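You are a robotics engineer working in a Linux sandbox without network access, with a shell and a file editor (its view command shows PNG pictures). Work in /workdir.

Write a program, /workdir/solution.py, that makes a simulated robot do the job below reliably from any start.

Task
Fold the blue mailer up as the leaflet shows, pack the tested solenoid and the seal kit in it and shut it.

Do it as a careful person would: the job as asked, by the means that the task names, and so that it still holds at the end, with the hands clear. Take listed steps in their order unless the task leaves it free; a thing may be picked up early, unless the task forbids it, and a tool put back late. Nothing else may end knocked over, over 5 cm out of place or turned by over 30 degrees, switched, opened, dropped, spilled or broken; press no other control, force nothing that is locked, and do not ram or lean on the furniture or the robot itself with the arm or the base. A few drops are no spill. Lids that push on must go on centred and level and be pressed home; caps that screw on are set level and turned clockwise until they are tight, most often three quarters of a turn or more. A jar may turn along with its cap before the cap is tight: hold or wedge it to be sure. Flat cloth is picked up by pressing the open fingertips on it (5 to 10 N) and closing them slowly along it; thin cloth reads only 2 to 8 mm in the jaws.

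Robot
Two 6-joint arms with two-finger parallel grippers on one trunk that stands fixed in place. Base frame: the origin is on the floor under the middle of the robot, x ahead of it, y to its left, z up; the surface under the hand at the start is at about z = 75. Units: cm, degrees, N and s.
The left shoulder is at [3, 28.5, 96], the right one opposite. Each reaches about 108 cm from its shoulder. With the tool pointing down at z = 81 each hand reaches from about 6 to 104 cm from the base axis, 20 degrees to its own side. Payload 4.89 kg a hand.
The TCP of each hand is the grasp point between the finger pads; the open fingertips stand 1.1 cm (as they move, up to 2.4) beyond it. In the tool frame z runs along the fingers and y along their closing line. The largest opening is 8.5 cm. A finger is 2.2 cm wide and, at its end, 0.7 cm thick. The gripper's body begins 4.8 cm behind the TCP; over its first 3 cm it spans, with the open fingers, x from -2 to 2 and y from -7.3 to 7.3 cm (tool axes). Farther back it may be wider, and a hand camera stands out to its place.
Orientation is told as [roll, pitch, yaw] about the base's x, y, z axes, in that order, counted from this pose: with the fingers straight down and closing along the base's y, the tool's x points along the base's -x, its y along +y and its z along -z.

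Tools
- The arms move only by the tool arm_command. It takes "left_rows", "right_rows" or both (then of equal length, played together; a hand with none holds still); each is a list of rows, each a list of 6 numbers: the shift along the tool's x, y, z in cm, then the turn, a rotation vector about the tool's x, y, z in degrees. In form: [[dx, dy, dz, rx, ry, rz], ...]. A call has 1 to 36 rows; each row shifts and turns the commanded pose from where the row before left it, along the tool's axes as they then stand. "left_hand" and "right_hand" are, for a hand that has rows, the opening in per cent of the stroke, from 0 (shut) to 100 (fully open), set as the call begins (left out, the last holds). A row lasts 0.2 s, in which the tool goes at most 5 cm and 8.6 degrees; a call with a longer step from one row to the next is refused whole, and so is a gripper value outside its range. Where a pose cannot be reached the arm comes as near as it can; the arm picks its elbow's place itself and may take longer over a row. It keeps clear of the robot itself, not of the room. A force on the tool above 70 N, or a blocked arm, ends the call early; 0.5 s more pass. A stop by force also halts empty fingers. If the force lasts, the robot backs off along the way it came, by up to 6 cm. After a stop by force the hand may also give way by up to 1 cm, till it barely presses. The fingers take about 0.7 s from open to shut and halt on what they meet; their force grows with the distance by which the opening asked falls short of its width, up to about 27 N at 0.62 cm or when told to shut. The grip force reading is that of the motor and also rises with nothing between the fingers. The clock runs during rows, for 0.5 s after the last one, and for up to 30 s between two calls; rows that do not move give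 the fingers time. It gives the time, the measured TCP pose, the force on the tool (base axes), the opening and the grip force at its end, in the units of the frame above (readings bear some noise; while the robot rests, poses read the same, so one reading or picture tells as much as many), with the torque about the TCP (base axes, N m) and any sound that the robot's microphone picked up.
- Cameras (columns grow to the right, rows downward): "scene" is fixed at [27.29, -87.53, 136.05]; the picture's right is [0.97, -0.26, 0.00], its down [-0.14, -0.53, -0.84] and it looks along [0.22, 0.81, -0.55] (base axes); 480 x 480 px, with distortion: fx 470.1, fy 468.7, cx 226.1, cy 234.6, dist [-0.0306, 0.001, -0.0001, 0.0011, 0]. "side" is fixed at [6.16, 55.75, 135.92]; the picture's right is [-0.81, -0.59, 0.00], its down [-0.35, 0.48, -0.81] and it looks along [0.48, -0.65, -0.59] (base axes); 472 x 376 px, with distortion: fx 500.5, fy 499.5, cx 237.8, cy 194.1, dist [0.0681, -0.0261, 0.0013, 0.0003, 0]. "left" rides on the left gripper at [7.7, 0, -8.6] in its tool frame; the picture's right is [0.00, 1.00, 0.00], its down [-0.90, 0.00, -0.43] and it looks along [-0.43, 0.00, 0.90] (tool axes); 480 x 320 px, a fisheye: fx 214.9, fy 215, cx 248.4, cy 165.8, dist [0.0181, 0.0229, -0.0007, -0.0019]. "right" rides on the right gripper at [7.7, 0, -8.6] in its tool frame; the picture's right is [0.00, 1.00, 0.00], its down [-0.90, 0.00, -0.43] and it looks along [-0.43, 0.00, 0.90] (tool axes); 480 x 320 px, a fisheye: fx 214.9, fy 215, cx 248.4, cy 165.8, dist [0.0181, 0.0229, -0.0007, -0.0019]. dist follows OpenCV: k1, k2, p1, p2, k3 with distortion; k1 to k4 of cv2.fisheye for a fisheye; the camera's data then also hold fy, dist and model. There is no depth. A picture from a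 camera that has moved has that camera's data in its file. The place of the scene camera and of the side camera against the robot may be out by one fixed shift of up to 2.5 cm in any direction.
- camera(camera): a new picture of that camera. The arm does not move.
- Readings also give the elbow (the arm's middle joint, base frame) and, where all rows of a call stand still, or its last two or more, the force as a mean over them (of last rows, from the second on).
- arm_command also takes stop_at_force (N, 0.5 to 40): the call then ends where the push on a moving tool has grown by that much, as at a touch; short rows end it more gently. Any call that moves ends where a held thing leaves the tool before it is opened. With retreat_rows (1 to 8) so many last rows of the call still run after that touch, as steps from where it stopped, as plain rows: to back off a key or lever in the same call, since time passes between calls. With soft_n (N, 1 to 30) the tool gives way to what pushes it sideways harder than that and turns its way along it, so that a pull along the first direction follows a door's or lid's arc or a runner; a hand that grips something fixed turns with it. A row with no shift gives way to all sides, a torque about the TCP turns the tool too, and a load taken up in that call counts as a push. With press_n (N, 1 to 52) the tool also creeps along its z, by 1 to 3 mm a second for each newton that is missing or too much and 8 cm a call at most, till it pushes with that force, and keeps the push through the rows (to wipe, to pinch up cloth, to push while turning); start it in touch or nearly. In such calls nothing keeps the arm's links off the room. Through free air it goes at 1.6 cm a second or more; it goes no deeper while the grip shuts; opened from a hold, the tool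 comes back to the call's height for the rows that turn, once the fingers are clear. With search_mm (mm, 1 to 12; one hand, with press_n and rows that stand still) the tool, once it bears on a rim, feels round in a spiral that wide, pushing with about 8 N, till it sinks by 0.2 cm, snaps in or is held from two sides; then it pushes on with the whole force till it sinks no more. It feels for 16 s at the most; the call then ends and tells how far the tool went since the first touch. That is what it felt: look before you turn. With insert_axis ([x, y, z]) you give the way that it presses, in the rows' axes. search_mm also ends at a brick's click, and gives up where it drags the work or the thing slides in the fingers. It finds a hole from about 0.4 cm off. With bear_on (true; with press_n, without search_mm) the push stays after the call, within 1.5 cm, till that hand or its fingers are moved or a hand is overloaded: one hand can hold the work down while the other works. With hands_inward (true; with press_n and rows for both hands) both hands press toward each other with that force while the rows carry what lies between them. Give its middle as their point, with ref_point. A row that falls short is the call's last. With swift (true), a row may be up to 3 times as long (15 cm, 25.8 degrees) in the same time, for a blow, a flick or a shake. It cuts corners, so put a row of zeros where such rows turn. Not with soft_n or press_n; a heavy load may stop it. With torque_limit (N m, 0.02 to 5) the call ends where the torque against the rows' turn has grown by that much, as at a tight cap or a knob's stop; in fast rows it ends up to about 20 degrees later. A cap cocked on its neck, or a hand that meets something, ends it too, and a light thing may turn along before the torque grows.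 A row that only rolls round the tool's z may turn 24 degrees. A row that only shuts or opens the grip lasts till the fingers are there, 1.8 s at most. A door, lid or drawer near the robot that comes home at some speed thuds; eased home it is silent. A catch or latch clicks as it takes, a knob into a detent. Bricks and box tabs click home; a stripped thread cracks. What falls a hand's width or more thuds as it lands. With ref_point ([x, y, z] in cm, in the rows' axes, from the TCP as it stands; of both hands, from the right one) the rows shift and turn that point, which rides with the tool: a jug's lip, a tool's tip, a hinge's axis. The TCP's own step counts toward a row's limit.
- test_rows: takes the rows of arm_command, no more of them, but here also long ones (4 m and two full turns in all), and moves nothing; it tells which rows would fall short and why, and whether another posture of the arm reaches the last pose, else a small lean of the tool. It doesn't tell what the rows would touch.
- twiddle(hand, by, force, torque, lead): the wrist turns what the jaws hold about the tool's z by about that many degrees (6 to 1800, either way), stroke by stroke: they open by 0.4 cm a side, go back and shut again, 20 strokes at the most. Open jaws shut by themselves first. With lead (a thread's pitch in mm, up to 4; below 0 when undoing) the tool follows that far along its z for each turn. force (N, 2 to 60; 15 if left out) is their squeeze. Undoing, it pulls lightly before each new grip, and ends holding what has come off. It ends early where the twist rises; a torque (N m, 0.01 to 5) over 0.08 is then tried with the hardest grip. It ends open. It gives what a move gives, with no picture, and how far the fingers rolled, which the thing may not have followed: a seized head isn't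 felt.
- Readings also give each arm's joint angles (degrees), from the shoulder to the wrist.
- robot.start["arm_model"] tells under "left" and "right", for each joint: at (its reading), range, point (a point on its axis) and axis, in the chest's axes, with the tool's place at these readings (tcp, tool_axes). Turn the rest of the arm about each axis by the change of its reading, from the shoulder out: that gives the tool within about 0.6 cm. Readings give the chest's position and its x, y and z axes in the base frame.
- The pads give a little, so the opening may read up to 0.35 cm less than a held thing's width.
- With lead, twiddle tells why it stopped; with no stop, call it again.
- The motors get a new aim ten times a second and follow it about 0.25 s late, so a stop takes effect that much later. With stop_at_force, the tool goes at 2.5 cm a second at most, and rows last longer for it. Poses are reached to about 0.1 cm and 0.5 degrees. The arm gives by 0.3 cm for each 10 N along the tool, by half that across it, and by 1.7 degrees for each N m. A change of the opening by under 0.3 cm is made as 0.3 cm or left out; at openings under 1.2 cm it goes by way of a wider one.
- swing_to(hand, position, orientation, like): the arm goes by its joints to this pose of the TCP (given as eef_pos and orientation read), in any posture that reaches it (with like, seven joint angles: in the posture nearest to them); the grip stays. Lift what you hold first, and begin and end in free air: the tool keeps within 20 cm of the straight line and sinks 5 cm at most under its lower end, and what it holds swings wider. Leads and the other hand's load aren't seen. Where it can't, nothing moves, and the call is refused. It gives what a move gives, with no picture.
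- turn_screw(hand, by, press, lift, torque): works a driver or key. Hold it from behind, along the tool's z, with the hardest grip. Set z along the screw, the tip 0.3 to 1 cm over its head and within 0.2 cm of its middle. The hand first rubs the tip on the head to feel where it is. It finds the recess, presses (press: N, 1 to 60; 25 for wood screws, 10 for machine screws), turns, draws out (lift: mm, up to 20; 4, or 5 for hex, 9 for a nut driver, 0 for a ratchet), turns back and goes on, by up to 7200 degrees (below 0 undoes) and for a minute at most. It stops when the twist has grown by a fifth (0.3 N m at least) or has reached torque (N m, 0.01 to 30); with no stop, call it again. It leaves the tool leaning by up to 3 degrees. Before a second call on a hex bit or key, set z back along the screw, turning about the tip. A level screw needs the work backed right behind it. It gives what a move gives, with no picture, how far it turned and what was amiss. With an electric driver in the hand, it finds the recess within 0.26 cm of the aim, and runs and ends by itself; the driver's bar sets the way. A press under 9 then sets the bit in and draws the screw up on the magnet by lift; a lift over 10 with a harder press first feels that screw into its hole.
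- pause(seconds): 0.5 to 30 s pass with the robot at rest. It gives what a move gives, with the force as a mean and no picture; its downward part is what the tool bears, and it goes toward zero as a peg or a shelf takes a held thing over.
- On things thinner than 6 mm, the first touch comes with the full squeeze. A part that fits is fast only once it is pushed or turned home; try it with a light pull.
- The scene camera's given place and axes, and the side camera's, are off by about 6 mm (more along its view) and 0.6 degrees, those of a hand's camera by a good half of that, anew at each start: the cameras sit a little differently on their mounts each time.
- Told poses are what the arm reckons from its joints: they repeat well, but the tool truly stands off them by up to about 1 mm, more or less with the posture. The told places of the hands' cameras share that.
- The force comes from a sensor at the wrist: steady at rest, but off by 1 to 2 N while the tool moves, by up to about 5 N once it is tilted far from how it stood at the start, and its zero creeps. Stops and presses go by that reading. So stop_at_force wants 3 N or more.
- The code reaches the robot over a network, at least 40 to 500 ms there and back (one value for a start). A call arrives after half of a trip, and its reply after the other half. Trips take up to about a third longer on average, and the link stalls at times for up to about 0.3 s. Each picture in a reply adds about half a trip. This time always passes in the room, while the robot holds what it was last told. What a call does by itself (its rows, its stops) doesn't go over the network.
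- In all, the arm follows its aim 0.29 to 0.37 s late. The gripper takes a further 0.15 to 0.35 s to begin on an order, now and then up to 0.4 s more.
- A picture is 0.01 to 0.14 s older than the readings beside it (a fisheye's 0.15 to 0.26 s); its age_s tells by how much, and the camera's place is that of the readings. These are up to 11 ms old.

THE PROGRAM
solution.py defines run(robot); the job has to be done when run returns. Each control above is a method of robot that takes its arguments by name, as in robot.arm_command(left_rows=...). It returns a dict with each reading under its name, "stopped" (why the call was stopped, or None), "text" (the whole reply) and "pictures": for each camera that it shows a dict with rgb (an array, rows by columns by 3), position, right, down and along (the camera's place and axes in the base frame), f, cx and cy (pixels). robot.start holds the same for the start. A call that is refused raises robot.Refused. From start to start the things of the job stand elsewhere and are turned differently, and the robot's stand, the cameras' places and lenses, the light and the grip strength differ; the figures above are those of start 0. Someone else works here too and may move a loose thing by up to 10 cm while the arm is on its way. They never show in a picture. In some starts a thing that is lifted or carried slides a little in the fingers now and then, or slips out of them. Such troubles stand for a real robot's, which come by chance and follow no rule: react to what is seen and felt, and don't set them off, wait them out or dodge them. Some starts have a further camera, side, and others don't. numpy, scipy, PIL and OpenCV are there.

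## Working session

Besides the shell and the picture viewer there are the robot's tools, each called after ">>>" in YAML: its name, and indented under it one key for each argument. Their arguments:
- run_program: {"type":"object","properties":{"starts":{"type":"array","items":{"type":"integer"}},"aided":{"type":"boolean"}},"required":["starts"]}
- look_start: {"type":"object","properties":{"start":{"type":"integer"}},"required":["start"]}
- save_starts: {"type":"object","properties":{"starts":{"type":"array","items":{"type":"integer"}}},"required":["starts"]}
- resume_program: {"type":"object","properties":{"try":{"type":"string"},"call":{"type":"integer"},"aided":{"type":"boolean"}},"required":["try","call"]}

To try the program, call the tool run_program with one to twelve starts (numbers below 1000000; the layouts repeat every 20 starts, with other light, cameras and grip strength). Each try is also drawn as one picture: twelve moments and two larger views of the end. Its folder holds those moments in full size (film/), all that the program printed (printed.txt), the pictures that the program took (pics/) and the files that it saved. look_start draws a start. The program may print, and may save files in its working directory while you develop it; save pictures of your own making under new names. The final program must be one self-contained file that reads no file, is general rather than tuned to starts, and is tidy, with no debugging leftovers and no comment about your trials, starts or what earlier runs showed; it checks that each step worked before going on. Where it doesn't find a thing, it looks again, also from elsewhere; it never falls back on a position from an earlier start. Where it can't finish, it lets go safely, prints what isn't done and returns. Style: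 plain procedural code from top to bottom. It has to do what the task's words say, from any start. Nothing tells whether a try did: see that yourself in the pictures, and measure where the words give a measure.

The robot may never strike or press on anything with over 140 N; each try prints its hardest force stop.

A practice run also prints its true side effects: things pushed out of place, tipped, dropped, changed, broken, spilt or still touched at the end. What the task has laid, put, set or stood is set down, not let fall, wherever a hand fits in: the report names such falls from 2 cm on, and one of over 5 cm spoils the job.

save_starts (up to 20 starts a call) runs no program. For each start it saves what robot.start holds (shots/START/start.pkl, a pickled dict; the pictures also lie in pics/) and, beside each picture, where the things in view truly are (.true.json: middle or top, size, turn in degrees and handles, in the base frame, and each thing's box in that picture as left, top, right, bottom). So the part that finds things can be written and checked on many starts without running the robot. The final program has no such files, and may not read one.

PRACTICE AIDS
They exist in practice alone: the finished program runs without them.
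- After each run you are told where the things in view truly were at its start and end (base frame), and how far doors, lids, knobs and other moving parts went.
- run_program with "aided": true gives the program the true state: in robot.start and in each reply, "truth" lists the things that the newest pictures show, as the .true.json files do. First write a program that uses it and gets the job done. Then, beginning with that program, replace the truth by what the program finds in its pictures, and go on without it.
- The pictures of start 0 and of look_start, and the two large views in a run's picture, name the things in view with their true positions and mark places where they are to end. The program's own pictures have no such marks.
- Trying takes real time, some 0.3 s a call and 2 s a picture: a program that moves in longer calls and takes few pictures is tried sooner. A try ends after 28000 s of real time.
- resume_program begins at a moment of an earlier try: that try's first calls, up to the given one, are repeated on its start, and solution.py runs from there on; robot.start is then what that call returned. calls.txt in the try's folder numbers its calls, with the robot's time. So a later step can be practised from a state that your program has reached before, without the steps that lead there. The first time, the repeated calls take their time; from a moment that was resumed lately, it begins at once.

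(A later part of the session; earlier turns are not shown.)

```bash
cd /workdir; cat src/a_base.py src/b_vision.py
```

```text
"""Fold the blue mailer, pack the solenoid and the seal kit in it, and shut it.

Mailer frame: the origin is on the table under the middle of the mailer's floor, u runs along the floor's
long side, v toward the lid, z up. The mailer is worked on with its lid away from the robot, so u points
to the robot's right. Units are cm, degrees and N.
"""
import re

import cv2
import numpy as np
from scipy.ndimage import binary_fill_holes, map_coordinates
from scipy.optimize import least_squares
from scipy.spatial.transform import Rotation

TABLE = 75.0
U, V, Z = np.eye(3)
DOWN = np.diag([-1.0, 1.0, -1.0])
HANDS = ('left', 'right')
SIDE = {'left': -1, 'right': 1}
OTHER = {'left': 'right', 'right': 'left'}
OPEN = 8.5
TIP = (0, 0, 2.4)

S = {}


class Setback(Exception):
    """A step did not do what it should."""


# ---------------------------------------------------------------- geometry

def unit(v):
    return np.asarray(v, float) / np.linalg.norm(v)


def rot(axis, angle):
    return Rotation.from_rotvec(unit(axis) * np.radians(angle)).as_matrix()


def wrap(angle, period=360.0):
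    return (angle + period / 2) % period - period / 2


def heading(v):
    return np.degrees(np.arctan2(v[1], v[0]))


def span(a, b, by=4):
    return np.linspace(a, b, max(2, int(np.ceil(abs(b - a) / by)) + 1))


def swing(hinge, out, angle, radius, side=0.0, up=Z):
    """A point on a panel that has turned by this angle from `out` toward `up`, `side` off its plane."""
    a = np.radians(angle)
    return hinge + radius * (np.cos(a) * out + np.sin(a) * up) + side * (np.cos(a) * up - np.sin(a) * out)


def to_base(place, points):
    """Points of a thing that lies on the table at place = (x, y, yaw), in the base frame."""
    return np.asarray(points, float) @ rot(Z, place[2]).T + [place[0], place[1], TABLE]


def to_local(place, points):
    return (np.asarray(points, float) - [place[0], place[1], TABLE]) @ rot(Z, place[2])


# ---------------------------------------------------------------- pictures

def project(pic, points):
    """Pixels of base-frame points in a hand camera's fisheye picture."""
    d = np.asarray(points, float) - pic['position']
    x, y, z = d @ pic['right'], d @ pic['down'], d @ pic['along']
    r = np.hypot(x, y) + 1e-9
    angle = np.arctan2(r, z)
    scale = angle * np.polyval([*pic['dist'][3::-1], 1], angle ** 2) / r
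    return np.stack([pic['f'] * scale * x + pic['cx'], pic['fy'] * scale * y + pic['cy']], -1)


def remounted(pic, error):
    """A picture with its camera shifted (cm) and turned (degrees) along its own axes."""
    axes = np.column_stack([pic['right'], pic['down'], pic['along']])
    right, down, along = (axes @ Rotation.from_rotvec(error[3:], degrees=True).as_matrix()).T
    return {**pic, 'position': pic['position'] + axes @ error[:3], 'right': right, 'down': down, 'along': along}


def greenness(tone):
    return cv2.GaussianBlur(tone[..., 1] - (tone[..., 0] + tone[..., 2]) / 2, (0, 0), 1.5)


def develop(hand, pic):
    """Add to a picture the part that the fingers leave clear, and its colours as logarithms against the table's."""
    pic = remounted({k: np.asarray(v) for k, v in pic.items()}, S.get((hand, 'mount'), np.zeros(6)))
    pic['hand'] = hand
    rows, cols = np.indices(pic['rgb'].shape[:2])
    x, y = (cols - pic['cx']) / pic['f'], (rows - pic['cy']) / pic['fy']
    angle = np.hypot(x, y) + 1e-9
    pic['clear'] = (angle < 1.08) & (y * np.tan(np.minimum(angle, 1.5)) / angle < 0.09) & (rows > 1)
    tone = np.log(cv2.GaussianBlur(pic['rgb'].astype(np.float32), (0, 0), 0.7) + 8)
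    if (hand, 'cast') not in S:
        grey = pic['clear'] & (np.ptp(tone, axis=2) < 0.45) & (pic['rgb'].max(2) < 200)
        green = greenness(tone)
        grey &= green < np.percentile(green[grey], 15) + 0.08
        S[hand, 'cast'] = np.median((tone - tone.mean(2, keepdims=True))[grey], axis=0)
    tone -= S[hand, 'cast']
    grey = pic['clear'] & (np.ptp(tone, axis=2) < 0.15)
    pic['tone'] = tone - np.median(tone[grey])
    blue = (tone[..., 2] - tone[..., 0] > 0.4) & (tone[..., 2] - tone[..., 1] > 0.1) & pic['clear']
    pic['blue'] = cv2.morphologyEx(blue.astype(np.uint8), cv2.MORPH_CLOSE, np.ones((5, 5), np.uint8))
    return pic


def grid(x0, x1, y0, y1, cell):
    return np.stack(np.meshgrid(np.arange(x0, x1, cell), np.arange(y0, y1, cell), indexing='ij'), -1)


def from_above(pic, cells, height):
    """A picture's colours at these cells of a level plane, and which of the cells it shows."""
    pixels = project(pic, np.dstack([cells, np.full(cells.shape[:2], TABLE + height)])).astype(np.float32)
    return (cv2.remap(pic['tone'], pixels, None, cv2.INTER_LINEAR),
            cv2.remap(pic['clear'].astype(np.uint8), pixels, None, cv2.INTER_NEAREST) > 0)


# ---------------------------------------------------------------- finding the mailer

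def panel(corners):
    """The rim of a flat panel as points about a centimetre apart."""
    corners = np.array(corners, float)
    rim = np.vstack([np.linspace(a, b, int(np.linalg.norm(b - a)) + 1, endpoint=False)
                     for a, b in zip(corners, np.roll(corners, -1, 0))])
    return np.column_stack([rim, np.full(len(rim), 0.25)])


FLOOR = panel([(-9.33, -5.65), (9.33, -5.65), (9.33, 5.65), (-9.33, 5.65)])
WALL = panel([(-9, 5.65), (9, 5.65), (9, 12.12), (-9, 12.12)])
EAR = panel([(9, 5.8), (14.05, 5.8), (14.05, 10.6), (11.6, 11.9), (9, 11.9)])
OUTER = panel([(9.33, -5.65), (15.83, -5.65), (15.83, 5.65), (9.33, 5.65)])
INNER = panel([(15.83, -5.3), (22.9, -4.95), (22.9, 4.95), (15.83, 5.3)])
LID = panel([(-8.23, 12.12), (8.23, 12.12), (8.23, 23.11), (-8.23, 23.11)])
WING = panel([(8.23, 12.5), (9.7, 12.95), (11.5, 14.35), (13.5, 17.1), (13.5, 20.5), (8.23, 22.5)])
FLAP = panel([(-7.6, 23.11), (7.6, 23.11), (7.6, 27.4), (6.3, 28.95), (-6.3, 28.95), (-7.6, 27.4)])

EARS = [f'{hand} {wall} ear' for hand in HANDS for wall in ('back', 'front')]
SIDES = [f'{hand} side' for hand in HANDS]
WINGS = [f'{hand} wing' for hand in HANDS]
FLAT = dict.fromkeys(['back', 'front', 'lid', 'flap', *EARS, *SIDES, *WINGS], 0.0)


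def card(folds):
    """The mailer's panels with its creases at these angles; a side that is well up is taken to be rolled over."""
    def bent(points, axis, at, angle):
        hinge = np.array([at * (axis is V), at * (axis is U), 0.15])
        return (points - hinge) @ rot(U if axis is U else -V, angle).T + hinge

    def pair(name, points, at):
        return [bent(points, V, at, folds[f'{hand} {name}']) * [SIDE[hand], 1, 1] for hand in HANDS]

    top = [LID, bent(FLAP, U, 23.11, folds['flap'])] + pair('wing', WING, 8.23)
    back = [WALL] + pair('back ear', EAR, 9) + [bent(p, U, 12.12, folds['lid']) for p in top]
    panels = [FLOOR] + [bent(p, U, 5.65, folds['back']) for p in back]
    panels += [bent(p, U, 5.65, folds['front']) * [1, -1, 1] for p in [WALL] + pair('front ear', EAR, 9)]
    for hand in HANDS:
        angle = folds[hand + ' side']
        side = [OUTER, bent(INNER, V, 15.83, min(2 * angle, 180) * (angle > 42))]
        panels += [(bent(p, V, 9.33, angle) + np.array([0.2, 0, 0.2]) * angle / 90) * [SIDE[hand], 1, 1] for p in side]
    return panels


def silhouette(pic, place, panels):
    mask = np.zeros(pic['clear'].shape, np.uint8)
    pixels = np.round(project(pic, to_base(place, np.vstack(panels))) * 16).astype(np.int32)
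    for rim in np.split(pixels, np.cumsum([len(p) for p in panels])[:-1]):
        cv2.fillPoly(mask, [rim], 1, shift=4)
    return mask


def blue_card(pic):
    """The mailer in a picture: the large blue parts, with the deep shade and whatever else they enclose."""
    _, labels, stats, _ = cv2.connectedComponentsWithStats(pic['blue'])
    areas = stats[:, cv2.CC_STAT_AREA] * (np.arange(len(stats)) > 0)
    mask = (areas >= max(0.35 * areas.max(), 1))[labels].astype(np.uint8)
    if mask.any():
        hull = cv2.fillConvexPoly(np.zeros_like(mask), cv2.convexHull(cv2.findNonZero(mask)), 1)
        mask = cv2.morphologyEx(mask | hull & (pic['tone'].mean(2) < -0.85), cv2.MORPH_CLOSE, np.ones((5, 5), np.uint8))
    return binary_fill_holes(mask) & pic['clear']


def overlap(pics, masks, place, panels):
    drawn = [(silhouette(p, place, panels) > 0) & p['clear'] for p in pics]
    return sum((d & m).sum() for d, m in zip(drawn, masks)) / max(1, sum((d | m).sum() for d, m in zip(drawn, masks)))


def search_mailer(pics, masks, panels):
    """Rough places of the mailer, best first: at every turn its outline is slid onto the middle of the blue."""
    def middle(pic, mask):
        m = cv2.moments(mask.astype(np.uint8))
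        return np.array([m['m10'], m['m01']]) / max(m['m00'], 1)

    pic, mask = max(zip(pics, masks), key=lambda both: both[1].sum())
    cells = grid(15, 100, -60, 60, 1.0).reshape(-1, 2)
    pixels = project(pic, np.column_stack([cells, np.full(len(cells), TABLE)]))
    def on_table(pixel):
        return cells[np.argmin(np.linalg.norm(pixels - pixel, axis=1))]

    target, places = on_table(middle(pic, mask)), []
    for yaw in range(0, 360, 8):
        place = np.array([*(target - (rot(Z, yaw) @ np.vstack(panels).mean(0))[:2]), yaw])
        for _ in range(4):
            drawn = (silhouette(pic, place, panels) > 0) & pic['clear']
            if drawn.any():
                place[:2] += target - on_table(middle(pic, drawn))
        places.append(place)
    return sorted(places, key=lambda place: -overlap(pics, masks, place, panels))


def fit_outline(pics, masks, view, first, weights):
    """Vary x from `first` till the outline that view(x) = (pictures, place, panels) gives lies on the blue's rim."""
    def sample(image, pic, place, points):
        return map_coordinates(image, project(pic, to_base(place, points))[:, ::-1].T, order=1)

    def depth(mask):
        return cv2.distanceTransform(mask.astype(np.uint8), cv2.DIST_L2, 5)

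    fields = [depth(~m & p['clear']) - depth(m | ~p['clear']) for p, m in zip(pics, masks)]
    x = np.array([*first, *[0.0] * len(pics)])
    for scale in (6, 2.5, 1, 1):
        pics, place, panels = view(x)
        points = np.vstack(panels)
        rims = [(sample(depth(silhouette(p, place, panels)), p, place, points) < 1.6)
                & (sample(depth(p['clear']), p, place, points) > 2 + 2 * scale) for p in pics]

        def misfit(x):
            pics, place, panels = view(x)
            points, blurs = np.vstack(panels), x[len(first):]
            gaps = np.concatenate([sample(f, p, place, points[rim]) + blur
                                   for f, p, rim, blur in zip(fields, pics, rims, blurs)])
            gaps = np.sign(gaps) * scale * np.sqrt(np.log1p((gaps / scale) ** 2))
            return np.concatenate([gaps, (x[:len(first)] - first) * weights, blurs])

        x = least_squares(misfit, x, max_nfev=12).x
    return x[:len(first)]


def fit_mailer(pics, masks, place, expected, loose):
    """The mailer's place, the angles of its creases (the `loose` ones measured), and how well it overlaps the blue."""
    def merit(name, angle):
        return overlap(pics, masks, place, card({**folds, name: angle})) - 4e-5 * abs(angle - expected[name])

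    def view(x):
        return pics, x[:3], card({**folds, **dict(zip(loose, x[3:]))})

    folds = dict(expected)
    for _ in range(2 if loose else 1):
        for name in loose:
            folds[name] = max([folds[name], expected[name], *range(-40, 111, 10)], key=lambda angle: merit(name, angle))
        x = fit_outline(pics, masks, view, np.array([*place, *(folds[name] for name in loose)], float),
                        [0, 0, 0] + [0.15] * len(loose))
        place = np.array([x[0], x[1], wrap(x[2])])
        folds.update(zip(loose, x[3:]))
    return place, folds, overlap(pics, masks, place, card(folds))


def calibrate(pics, place):
    """Find how the hand cameras sit on their mounts from several views of the flat blank."""
    panels = card(FLAT)

    def view(x):
        return [remounted(p, x[3:9] if p['hand'] == 'left' else x[9:15]) for p in pics], x[:3], panels

    x = fit_outline(pics, [blue_card(p) for p in pics], view, np.array([*place, *np.zeros(12)]), [0, 0, 0] + [5] * 12)
    for hand, error in zip(HANDS, (x[3:9], x[9:15])):
        S[hand, 'mount'] = S.get((hand, 'mount'), 0) + error
    return view(x)[:2]


def find_mailer(pics, folds, last=None, loose=()):
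    """The best fit of the mailer: from its last place, and if that is a poor one, from anywhere on the table."""
    masks = [blue_card(p) for p in pics]
    fits = [] if last is None else [fit_mailer(pics, masks, last, folds, loose)]
    if not fits or fits[0][2] < 0.88:
        fits += [fit_mailer(pics, masks, place, folds, loose) for place in search_mailer(pics, masks, card(folds))[:3]]
    return max(fits, key=lambda fit: fit[2])


# ---------------------------------------------------------------- finding the things to pack

# A thing's looks are patches laid over each other, its shadow first:
# (from, to along it; from, to across it; colour against the table's).
THINGS = {
    'solenoid': dict(length=6.6, width=2.4, top=1.5, slot=(-3.5, 0.2), looks=[
        (-3.6, 3.4, -2.0, 2.0, (-0.4, -0.4, -0.45)), (-3.3, -2.4, -0.9, 0.9, (0, 0, -0.1)),
        (-2.4, 1.2, -1.2, 1.2, (1.2, 1.03, 0.45)), (1.2, 3.3, -0.55, 0.55, (1.05, 1.0, 0.9))]),
    'seal kit': dict(length=7.5, width=4.8, top=1.8, slot=(2.1, 0.0), looks=[
        (-4.4, 4.4, -3.2, 3.2, (-0.3, -0.3, -0.3)), (-3.75, 3.75, -2.4, 0.6, (1.05, 1.0, 0.9)),
        (-3.75, 3.75, 0.6, 2.4, (0.6, 0.88, 0.65))]),
}


def likeness(name, yaw, cell):
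    """How a thing that lies at this turn looks from above, and the mask of it with a margin round it."""
    thing = THINGS[name]
    half = cell * round((np.hypot(thing['length'], thing['width']) / 2 + 1) / cell)
    along, across = (grid(-half, half + cell / 2, -half, half + cell / 2, cell) @ rot(Z, yaw)[:2, :2]).transpose(2, 0, 1)
    image = np.zeros((*along.shape, 3), np.float32)
    for a, b, c, d, colour in thing['looks']:
        inside = np.minimum.reduce([along - a, b - along, across - c, d - across])
        image += np.clip(2 * inside + 0.5, 0, 1)[..., None] * (np.float32(colour) - image)
    mask = (abs(along) < thing['length'] / 2 + 1.2) & (abs(across) < thing['width'] / 2 + 1.2)
    image = stressed(image)
    return (image - image[mask].mean()) * mask[..., None], mask.astype(np.float32)


def stressed(tone):
    """Colour counts for more than brightness, which shadows and sheen change."""
    light = tone.mean(2, keepdims=True)
    return (light + 2.5 * (tone - light)).astype(np.float32)


def match_thing(pic, name, cells, yaws):
    """Where among these cells and turns a picture is most like a thing; a score of 1 is a perfect likeness."""
    def summed(image, weights):
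        return cv2.matchTemplate(image, weights, cv2.TM_CCORR)

    tone, shown = from_above(pic, cells, THINGS[name]['top'])
    shown &= np.linalg.norm(cells - pic['position'][:2], axis=2) < 1.3 * (pic['position'][2] - TABLE)
    tone[~shown | (tone[..., 2] - tone[..., 0] > 0.35) & (tone[..., 2] > tone[..., 1])] = 0
    tone = stressed(tone)
    best = (-np.inf, None)
    for yaw in yaws:
        image, mask = likeness(name, yaw, cells[1, 0, 0] - cells[0, 0, 0])
        spread = summed((tone ** 2).sum(2), mask) - summed(tone.sum(2), mask) ** 2 / (3 * mask.sum())
        _, score, _, (col, row) = cv2.minMaxLoc(2 * summed(tone, image) / ((image ** 2).sum() + spread))
        if score > best[0]:
            best = (score, np.array([*cells[row + len(image) // 2, col + len(image) // 2], wrap(yaw)]))
    return best


def find_thing(pics, name, near=None):
    """The best match of a thing in these pictures, as its score and its place."""
    area = (20, 92, -60, 60) if near is None else (near[0] - 18, near[0] + 18, near[1] - 18, near[1] + 18)
    found = []
    for pic in pics:
        _, (x, y, yaw) = match_thing(pic, name, grid(*area, 0.4), range(0, 360, 12))
        found.append(match_thing(pic, name, grid(x - 7, x + 7, y - 7, y + 7, 0.15), yaw + np.arange(-10, 11, 2)))
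    return max(found, key=lambda both: both[0])
```

```bash
cd /workdir; cat src/c_motion.py src/d_table.py
```

```text
# ---------------------------------------------------------------- moving the hands

def axes(camera, to_u=0.0, to_v=0.0):
    """Tool axes with the fingers down, the camera on that side and the wrist leaning over by these angles."""
    R = np.column_stack([camera, np.cross(-Z, camera), -Z])
    up = unit([np.tan(np.radians(to_u)), np.tan(np.radians(to_v)), 1.0])
    return R if up[2] > 0.999999 else rot(np.cross(Z, up), np.degrees(np.arccos(up[2]))) @ R


def reach(width):
    """How far the fingertips stand beyond the TCP at this opening."""
    return np.sqrt(5.7 ** 2 - (width / 2 - 0.53) ** 2) - 3.27


def at(point, R, off=TIP, place=None):
    """The pose that puts the tool's point `off` at a point of the mailer frame (or of the frame at `place`)."""
    place = S['box'] if place is None else place
    return to_base(place, np.asarray(point, float) - R @ np.asarray(off, float)), rot(Z, place[2]) @ R


def measured(hand):
    turn = Rotation.from_euler('xyz', S['last'][hand + '_orientation'], degrees=True).as_matrix()
    return np.array(S['last'][hand + '_eef_pos'], float), turn @ DOWN


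def where(hand, off=TIP):
    p, R = measured(hand)
    return to_local(S['box'], p + R @ np.asarray(off, float))


def force(hand):
    return np.array(S['last'][hand + '_wrist_force']) @ rot(Z, S['box'][2])


def opening(hand):
    return S['last'][hand + '_grip_width']


def turn_between(R0, R1):
    return Rotation.from_matrix(R0.T @ R1).as_rotvec(degrees=True)


def send(poses, widths, options):
    """One call that takes the hands through these poses, a row each. Gives the reason why it stopped, if any."""
    for hand, path in poses.items():
        pairs = zip([S['aim'][hand]] + path, path)
        options = {**options, hand + '_rows': [[float(x) for x in (*(R0.T @ (p1 - p0)), *turn_between(R0, R1))]
                                               for (p0, R0), (p1, R1) in pairs]}
        if hand in widths:
            options[hand + '_hand'] = float(np.clip(100 * widths[hand] / OPEN, 0, 100))
    S['last'], S['pics'] = S['robot'].arm_command(**options), None
    S['clicks'] += (S['last'].get('heard') or '').count('click')
    why = S['last']['stopped'] or ''
    for hand, path in poses.items():
        (p, R), (q, Q) = path[-1], measured(hand)
        load = np.array(S['last'][hand + '_wrist_force'])
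        push = np.linalg.norm(load)
        if 'press_n' in options and not why:
            S['aim'][hand] = (q - Q @ (load @ Q * [0.015, 0.015, 0.03]), Q)
        elif why or push < 2 and len(path) > 1 and path[-1] is path[-2]:
            S['aim'][hand] = (q, Q)
        else:
            S['aim'][hand] = (p, R)
        short = np.linalg.norm(q - p) > 1 + 0.04 * push or np.linalg.norm(turn_between(R, Q)) > 3.5 + 0.25 * push
        if short and not why and 'press_n' not in options and np.abs(options[hand + '_rows']).max() > 0.01:
            S['aim'][hand] = (q, Q)
            raise Setback(f'the {hand} hand could not get where it was sent')
    return why


def move(paths, step=4.0, turn=8.0, rest=1, widths=None, **options):
    """Take the hands through their poses together. True if a touch (stop_at_force) ended the move."""
    poses = {hand: [S['aim'][hand]] for hand in paths}
    for goals in zip(*paths.values()):
        legs = [(poses[hand][-1], goal) for hand, goal in zip(paths, goals)]
        count = int(max(max(np.linalg.norm(b[0] - a[0]) / step, np.linalg.norm(turn_between(a[1], b[1])) / turn)
                        for a, b in legs) + 0.999) or 1
        for hand, ((p0, R0), (p1, R1)) in zip(paths, legs):
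            twist = turn_between(R0, R1)
            poses[hand] += [(p0 + (p1 - p0) * t, R0 @ Rotation.from_rotvec(twist * t, degrees=True).as_matrix())
                            for t in np.arange(1, count + 1) / count]
    poses = {hand: path[1:] + [path[-1]] * rest for hand, path in poses.items()}
    while next(iter(poses.values())):
        why = send({hand: path[:36] for hand, path in poses.items()}, widths or {}, options)
        if 'left the tool' in why and not S.get('carrying'):
            row = re.search(r'row (\d+)', why)
            left_over = {hand: path[min(int(row.group(1)) if row else 36, len(path)) - 1:] for hand, path in poses.items()}
            return move(left_over, step, turn, 0, widths, **options)
        if 'changed by as' in why:
            return True
        if why:
            raise Setback(why)
        poses = {hand: path[36:] for hand, path in poses.items()}
    return False


def go(hand, point, R, off=TIP, width=None, place=None, **options):
    return move({hand: [at(point, R, off, place)]}, widths=None if width is None else {hand: width}, **options)


def travel(hand, point, R, off=TIP, width=None, place=None):
    """Go to a pose by way of the air straight above it."""
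    p, R = at(point, R, off, place)
    start, held = S['aim'][hand]
    height = max(p[2], start[2])
    move({hand: [(np.array([*start[:2], height]), held), (np.array([*p[:2], height]), R), (p, R)]}, rest=2,
         widths=None if width is None else {hand: width})


def shift(hand, by, **options):
    p, R = S['aim'][hand]
    return move({hand: [(p + rot(Z, S['box'][2]) @ np.asarray(by, float), R)]}, **options)


def grip(hand, width):
    shift(hand, [0, 0, 0], rest=3, widths={hand: width})
    return opening(hand)


def press(hand, direction, push, by=(0, 0, 0), rest=8, **options):
    """Push along this direction with this force, while the hand shifts `by`."""
    axis = S['aim'][hand][1].T @ rot(Z, S['box'][2]) @ direction
    shift(hand, by, step=0.12, rest=rest, press_n=push, insert_axis=[float(x) for x in axis], **options)


def feel(hand, by):
    """Creep this far, or till the hand touches something."""
    return shift(hand, by, step=0.1, rest=0, stop_at_force=4)


def approach(hand, point, R, off=TIP, place=None):
    """Go to a pose that should be in free air, and stop if it is not."""
    if go(hand, point, R, off, place=place, step=0.5, stop_at_force=9):
        raise Setback(f'something is in the way of the {hand} hand')


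def rise(hand, height):
    """Lift the TCP straight up to this height over the table."""
    p, R = S['aim'][hand]
    move({hand: [(np.array([p[0], p[1], max(p[2], TABLE + height)]), R)]})
    S['aim'][hand] = measured(hand)


def bear(hand, push):
    """Come down on the card and keep pressing on it."""
    if not shift(hand, -1.6 * Z, step=0.15, rest=0, stop_at_force=5):
        raise Setback(f'the {hand} hand found nothing to bear on')
    press(hand, -Z, push, bear_on=True)


def hold(hand, point, R, width, push):
    """Pin a flat part of the card to the table with the fingertips."""
    down = np.sign(np.round(R.T @ -Z, 3))
    off = np.array([0, 0, reach(width)])
    lowest = off + [1.1 * down[0], (width / 2 + 0.43) * down[1], 0]
    travel(hand, [*point, 6], R, off, width)
    approach(hand, [*point, 1.0 + (R @ (off - lowest))[2]], R, off)
    bear(hand, push)


def let_go(hand):
    shift(hand, 2 * Z, step=0.4)
    rise(hand, 12)


# ---------------------------------------------------------------- looking

def snap(hand):
    return develop(hand, S['robot'].camera(camera=hand)['pictures'][hand])


def view_from(x, y, apart=19, height=33, pitch=5, yaw=0):
    """Pictures of both hand cameras, with the hands side by side over this spot."""
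    def pose(hand):
        s = SIDE[hand]
        return np.array([x, y - s * apart, TABLE + height]), rot(Z, s * yaw) @ rot(V, pitch) @ DOWN

    move({hand: [pose(hand)] for hand in HANDS}, rest=2, widths={hand: OPEN for hand in HANDS})
    return [snap(hand) for hand in HANDS]


def lift_hands():
    for hand in HANDS:
        if measured(hand)[0][2] < TABLE + 30:
            rise(hand, 30)


def survey():
    lift_hands()
    return view_from(62, 0, pitch=-3) + view_from(52, 0, pitch=25)


def look(*creases, expect=None):
    """Find the mailer again and measure these creases, which should be near `expect`. Gives their smallest angle."""
    folds = {**S['folds'], **dict.fromkeys(creases if expect else [], expect)}
    loose = list(dict.fromkeys([*creases, *(['back', 'lid', 'flap'] if folds['back'] > 20 else [])]))
    pics = S['pics']
    if not pics:
        lift_hands()
        pics = view_from(np.clip(S['box'][0] + 5, 48, 64), np.clip(S['box'][1], -10, 10))
    place, seen, fit = find_mailer(pics, folds, S['box'], loose)
    if fit < 0.8:
        pics = pics + survey()
        place, seen, fit = find_mailer(pics, folds, S['box'], loose)
    if fit < 0.7:
        raise Setback('the mailer does not look as it should')
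    S.update(box=place, folds=seen, pics=pics)
    return min((seen[name] for name in creases), default=None)


# ---------------------------------------------------------------- the table and the things on it

CELL = 0.5
CELLS = grid(14, 96, -64, 64, CELL)
MIDDLE = np.array([0, 8.4, 0])
CORNER = np.array([15.25, 6.3])
LIKE = 0.76
LOW, HIGH = 2.0, 8.6


def covered(places, rims, margin):
    """The cells of the table within `margin` of these outlines, laid at any of these places."""
    mask = np.zeros(CELLS.shape[:2], np.uint8)
    for place in places:
        for rim in rims:
            cv2.fillPoly(mask, [np.round((to_base(place, rim)[:, :2] - CELLS[0, 0]) / CELL).astype(np.int32)[:, ::-1].copy()], 1)
    return clearance(mask == 0) <= margin


def clearance(free):
    return CELL * cv2.distanceTransform(free.astype(np.uint8), cv2.DIST_L2, 5)


def oblong(u0, u1, v0, v1):
    return np.array([(u0, v0, 0), (u1, v0, 0), (u1, v1, 0), (u0, v1, 0)], float)


def footprint(name, margin):
    half = THINGS[name]['length'] / 2, THINGS[name]['width'] / 2
    return covered([S[name]], [oblong(-half[0], half[0], -half[1], half[1])], margin)


def lay_out(pics):
    """Map the bare table, and choose where the mailer lies for its back wall, its front wall and all the rest."""
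    x, y = CELLS[..., 0], CELLS[..., 1]
    views = [from_above(pic, CELLS, 0) for pic in pics]
    floor = sum(shown & (tone[..., 0] - tone[..., 2] > 0.25) for tone, shown in views) / np.maximum(sum(s for _, s in views), 1)
    drop = np.convolve(floor[:, abs(y[0] - S['box'][1] + 5) < 20].mean(1), [-1] * 5 + [1] * 5, 'same')
    edge = S['edge'] = x[np.argmax(drop * (x[:, 0] < S['box'][0])), 0] - 1.5 * CELL

    def plain(tone):
        return (np.ptp(tone, axis=2) < 0.28) & (greenness(tone) < 0.08) & (abs(tone.mean(2)) < 0.85)

    votes = sum(shown * (plain(tone) - 0.4) for tone, shown in views)
    bare = cv2.medianBlur((votes > 0).astype(np.uint8), 3) > 0
    bare |= covered([S['box']], card(FLAT), 1.5)
    for name in THINGS:
        bare |= footprint(name, 2.0)
    S['bare'] = bare & (x > edge)

    blocked = y[0, bare[(x[:, 0] > edge + 2) & (x[:, 0] < edge + 26)].mean(0) < 0.88]
    middle = (blocked[blocked < S['box'][1]].max(initial=-50) + blocked[blocked > S['box'][1]].min(initial=50)) / 2
    middle = float(np.clip(middle, -7, 8))
    S['spots'] = dict(back=np.array([edge + 9, middle, -90]),
                      front=np.array([max(50, edge + 16), middle, -90]),
                      work=np.array([max(50, edge + 8), middle, -90]))


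def leftmost_corner(yaw):
    """The inner corner of the blank that lies farthest to the robot's left, as the signs of its u and v."""
    return max(((1, 1), (1, -1), (-1, 1), (-1, -1)), key=lambda signs: (rot(Z, yaw)[:2, :2] @ (CORNER * signs))[1])


def route():
    """Places of the flat blank on its way to where the back wall is folded.

    It turns as near to the table's edge as keeps its weight, and the fingers in its corners, on the table.
    """
    def turning(yaw):
        corner = rot(Z, yaw)[:2, :2] @ (CORNER * leftmost_corner(yaw))
        x = S['edge'] + max(abs(corner[0]) + 2.4, 13 - (rot(Z, yaw) @ MIDDLE)[0])
        return np.array([max(x, goal[0]), goal[1], yaw])

    start, goal = S['box'], S['spots']['back']
    turn = wrap(goal[2] - start[2])
    turns = [turning(start[2] + by) for by in span(0, turn, 3)]
    return [*np.linspace(start, turns[0], 20), *turns]


def needed_room():
    """The cells that the mailer and the hands will sweep."""
    back, front, work = (S['spots'][k] for k in ('back', 'front', 'work'))
    return (covered(route(), card(FLAT) + [oblong(-18, 18, -9, 9)], 1.5)
            | covered(np.linspace(back, front, 8), card({**FLAT, 'back': 90}) + [oblong(-24, 24, -16, 9)], 1.0)
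            | covered([work], [oblong(-38, 38, -7, 5), oblong(-21, 21, -10, 13)], 0.5))


def survey_sides():
    return view_from(56, 0, apart=32, height=28, pitch=12)


def seek(name):
    """Look the whole table over for a thing."""
    for views in (survey, survey_sides):
        score, place = find_thing(views(), name)
        if score > LIKE:
            S[name] = place
            return
    raise Setback(f'the {name} is nowhere to be seen')


def thing_grip(name):
    """The tool's axes for a thing that lies along v, and the lowest point of its fingertips."""
    return axes(-V, 0, -10), np.array([1.1, 0, reach(THINGS[name]['width'])])


def pick(name):
    """Take a thing across its width and lift it a little. Gives the hand that holds it."""
    width = THINGS[name]['width']
    R, off = thing_grip(name)
    hand = None
    for _ in range(5):
        nearer = 'left' if S[name][1] > S['spots']['work'][1] else 'right'
        if hand not in (None, nearer):
            lift_hands()
            view_from(55, S['spots']['work'][1])
        hand, s = nearer, SIDE[nearer]
        place = np.array([*S[name][:2], wrap(S[name][2] - 20 * s, 180) + 20 * s - 90])
        go(hand, [0, -0.9, max(where(hand, off)[2], 10)], R, off, OPEN, place)
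        approach(hand, [0, -0.9, 10], R, off, place)
        score, seen = find_thing([snap(hand)], name, S[name])
        if score < LIKE - 0.1:
            seek(name)
            continue
        moved = np.linalg.norm((seen - S[name])[:2]) > 1.2 or abs(wrap(seen[2] - S[name][2], 180)) > 10
        S[name] = seen
        if not moved:
            break
    else:
        raise Setback(f'the {name} could not be made out')
    place = np.array([*seen[:2], place[2] + wrap(seen[2] - 90 - place[2], 180)])
    go(hand, [0, -0.9, 5], R, off, min(OPEN, width + 3.2), place)
    approach(hand, [0, -0.9, 0.25], R, off, place)
    grip(hand, 0)
    if not holds(hand, name):
        raise Setback(f'the {name} is not between the fingers')
    S['carrying'] = (hand, name)
    shift(hand, (LOW - 0.25) * Z, step=0.6, rest=0)
    return hand


def holds(hand, name):
    return abs(opening(hand) - THINGS[name]['width'] + 0.1) < 0.5


def carry(hand, name, point, place):
    """Take the held thing to a point of the frame at `place`, lying along v; it goes high only over clutter."""
    R, off = thing_grip(name)
    start, goal = to_base(S['box'], where(hand, off)), to_base(place, point)
    line = np.round((np.linspace(start, goal, 30)[:, :2] - CELLS[0, 0]) / CELL).astype(int)
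    free = S['bare'] & ~np.any([footprint(other, 0) for other in THINGS if other != name], 0)
    room = map_coordinates(clearance(free | (CELLS[..., 0] < S['edge'] + 1)), line.T, order=0)
    height = max(point[2], HIGH if room.min() < min(4.5, room[0] - 0.5, room[-1] - 0.5) else 0)
    shift(hand, max(height - (start[2] - TABLE), 0) * Z, step=1.5, rest=0)
    go(hand, [point[0], point[1] - 0.9, height], R, off, place=place, step=2, turn=6)
    if not holds(hand, name):
        raise Setback(f'the {name} has slipped')


def set_down(hand, name, floor):
    """Lower what the hand holds till it rests at this height, and let it go."""
    _, off = thing_grip(name)
    drop = where(hand, off)[2] - floor
    touched = shift(hand, -(drop - 1.2) * Z, step=0.4, rest=0, stop_at_force=6) or feel(hand, -1.8 * Z)
    if not touched or where(hand, off)[2] > floor + 2.2:
        raise Setback(f'the {name} did not come to rest')
    note_place(hand, name)
    grip(hand, THINGS[name]['width'] + 0.8)
    shift(hand, 3 * Z, step=0.5, rest=0)
    rise(hand, 14)


def note_place(hand, name):
    """Note that a thing is no longer carried and lies about where the hand is."""
    p, R = measured(hand)
    S[name] = np.array([*p[:2], heading(R[:, 0])])
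    S['carrying'] = None


def make_room():
    """Move the things to pack out of the way of the work, if they lie in it."""
    room = needed_room()
    for name in THINGS:
        if not (footprint(name, 0.3) & room).any():
            continue
        others = np.any([footprint(other, 3) for other in THINGS if other != name], 0)
        spare = np.minimum(clearance(S['bare'] & ~others) - 1.0, clearance(~room))
        own_side = (CELLS[..., 1] - S['spots']['work'][1]) * (S[name][1] - S['spots']['work'][1]) > 0
        merit = np.minimum(spare, 7) - 0.03 * np.linalg.norm(CELLS - S[name][:2], axis=2)
        merit[~own_side | (CELLS[..., 0] > 82) | (CELLS[..., 0] < 33)] = -np.inf
        best = np.unravel_index(np.argmax(merit), merit.shape)
        if spare[best] < 3:
            raise Setback(f'there is no room to put the {name} aside')
        if np.linalg.norm(CELLS[best] - S[name][:2]) > 2:
            hand = pick(name)
            carry(hand, name, (0, 0, LOW), [*CELLS[best], -90])
            set_down(hand, name, 0)
            rise(hand, 30)


def take_stock():
    """Find the flat blank and the two things, and plan the use of the table."""
    pics = survey()
    place, _, fit = find_mailer(pics, FLAT)
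    if fit < 0.8:
        pics += survey_sides()
        place, _, fit = find_mailer(pics, FLAT)
    if fit < 0.7:
        raise Setback('the flat mailer is nowhere to be seen')
    x, y, _ = to_base(place, MIDDLE)
    pics += view_from(np.clip(x, 45, 68), y, apart=15, height=24, pitch=0, yaw=85)
    if np.linalg.norm((find_mailer(pics[-2:], FLAT, place)[0] - place)[:2]) > 2:
        raise Setback('the mailer was moved')
    pics, S['box'] = calibrate(pics, place)
    for name in THINGS:
        score, S[name] = find_thing(pics, name)
        if score < LIKE:
            seek(name)
    lay_out(pics)
```

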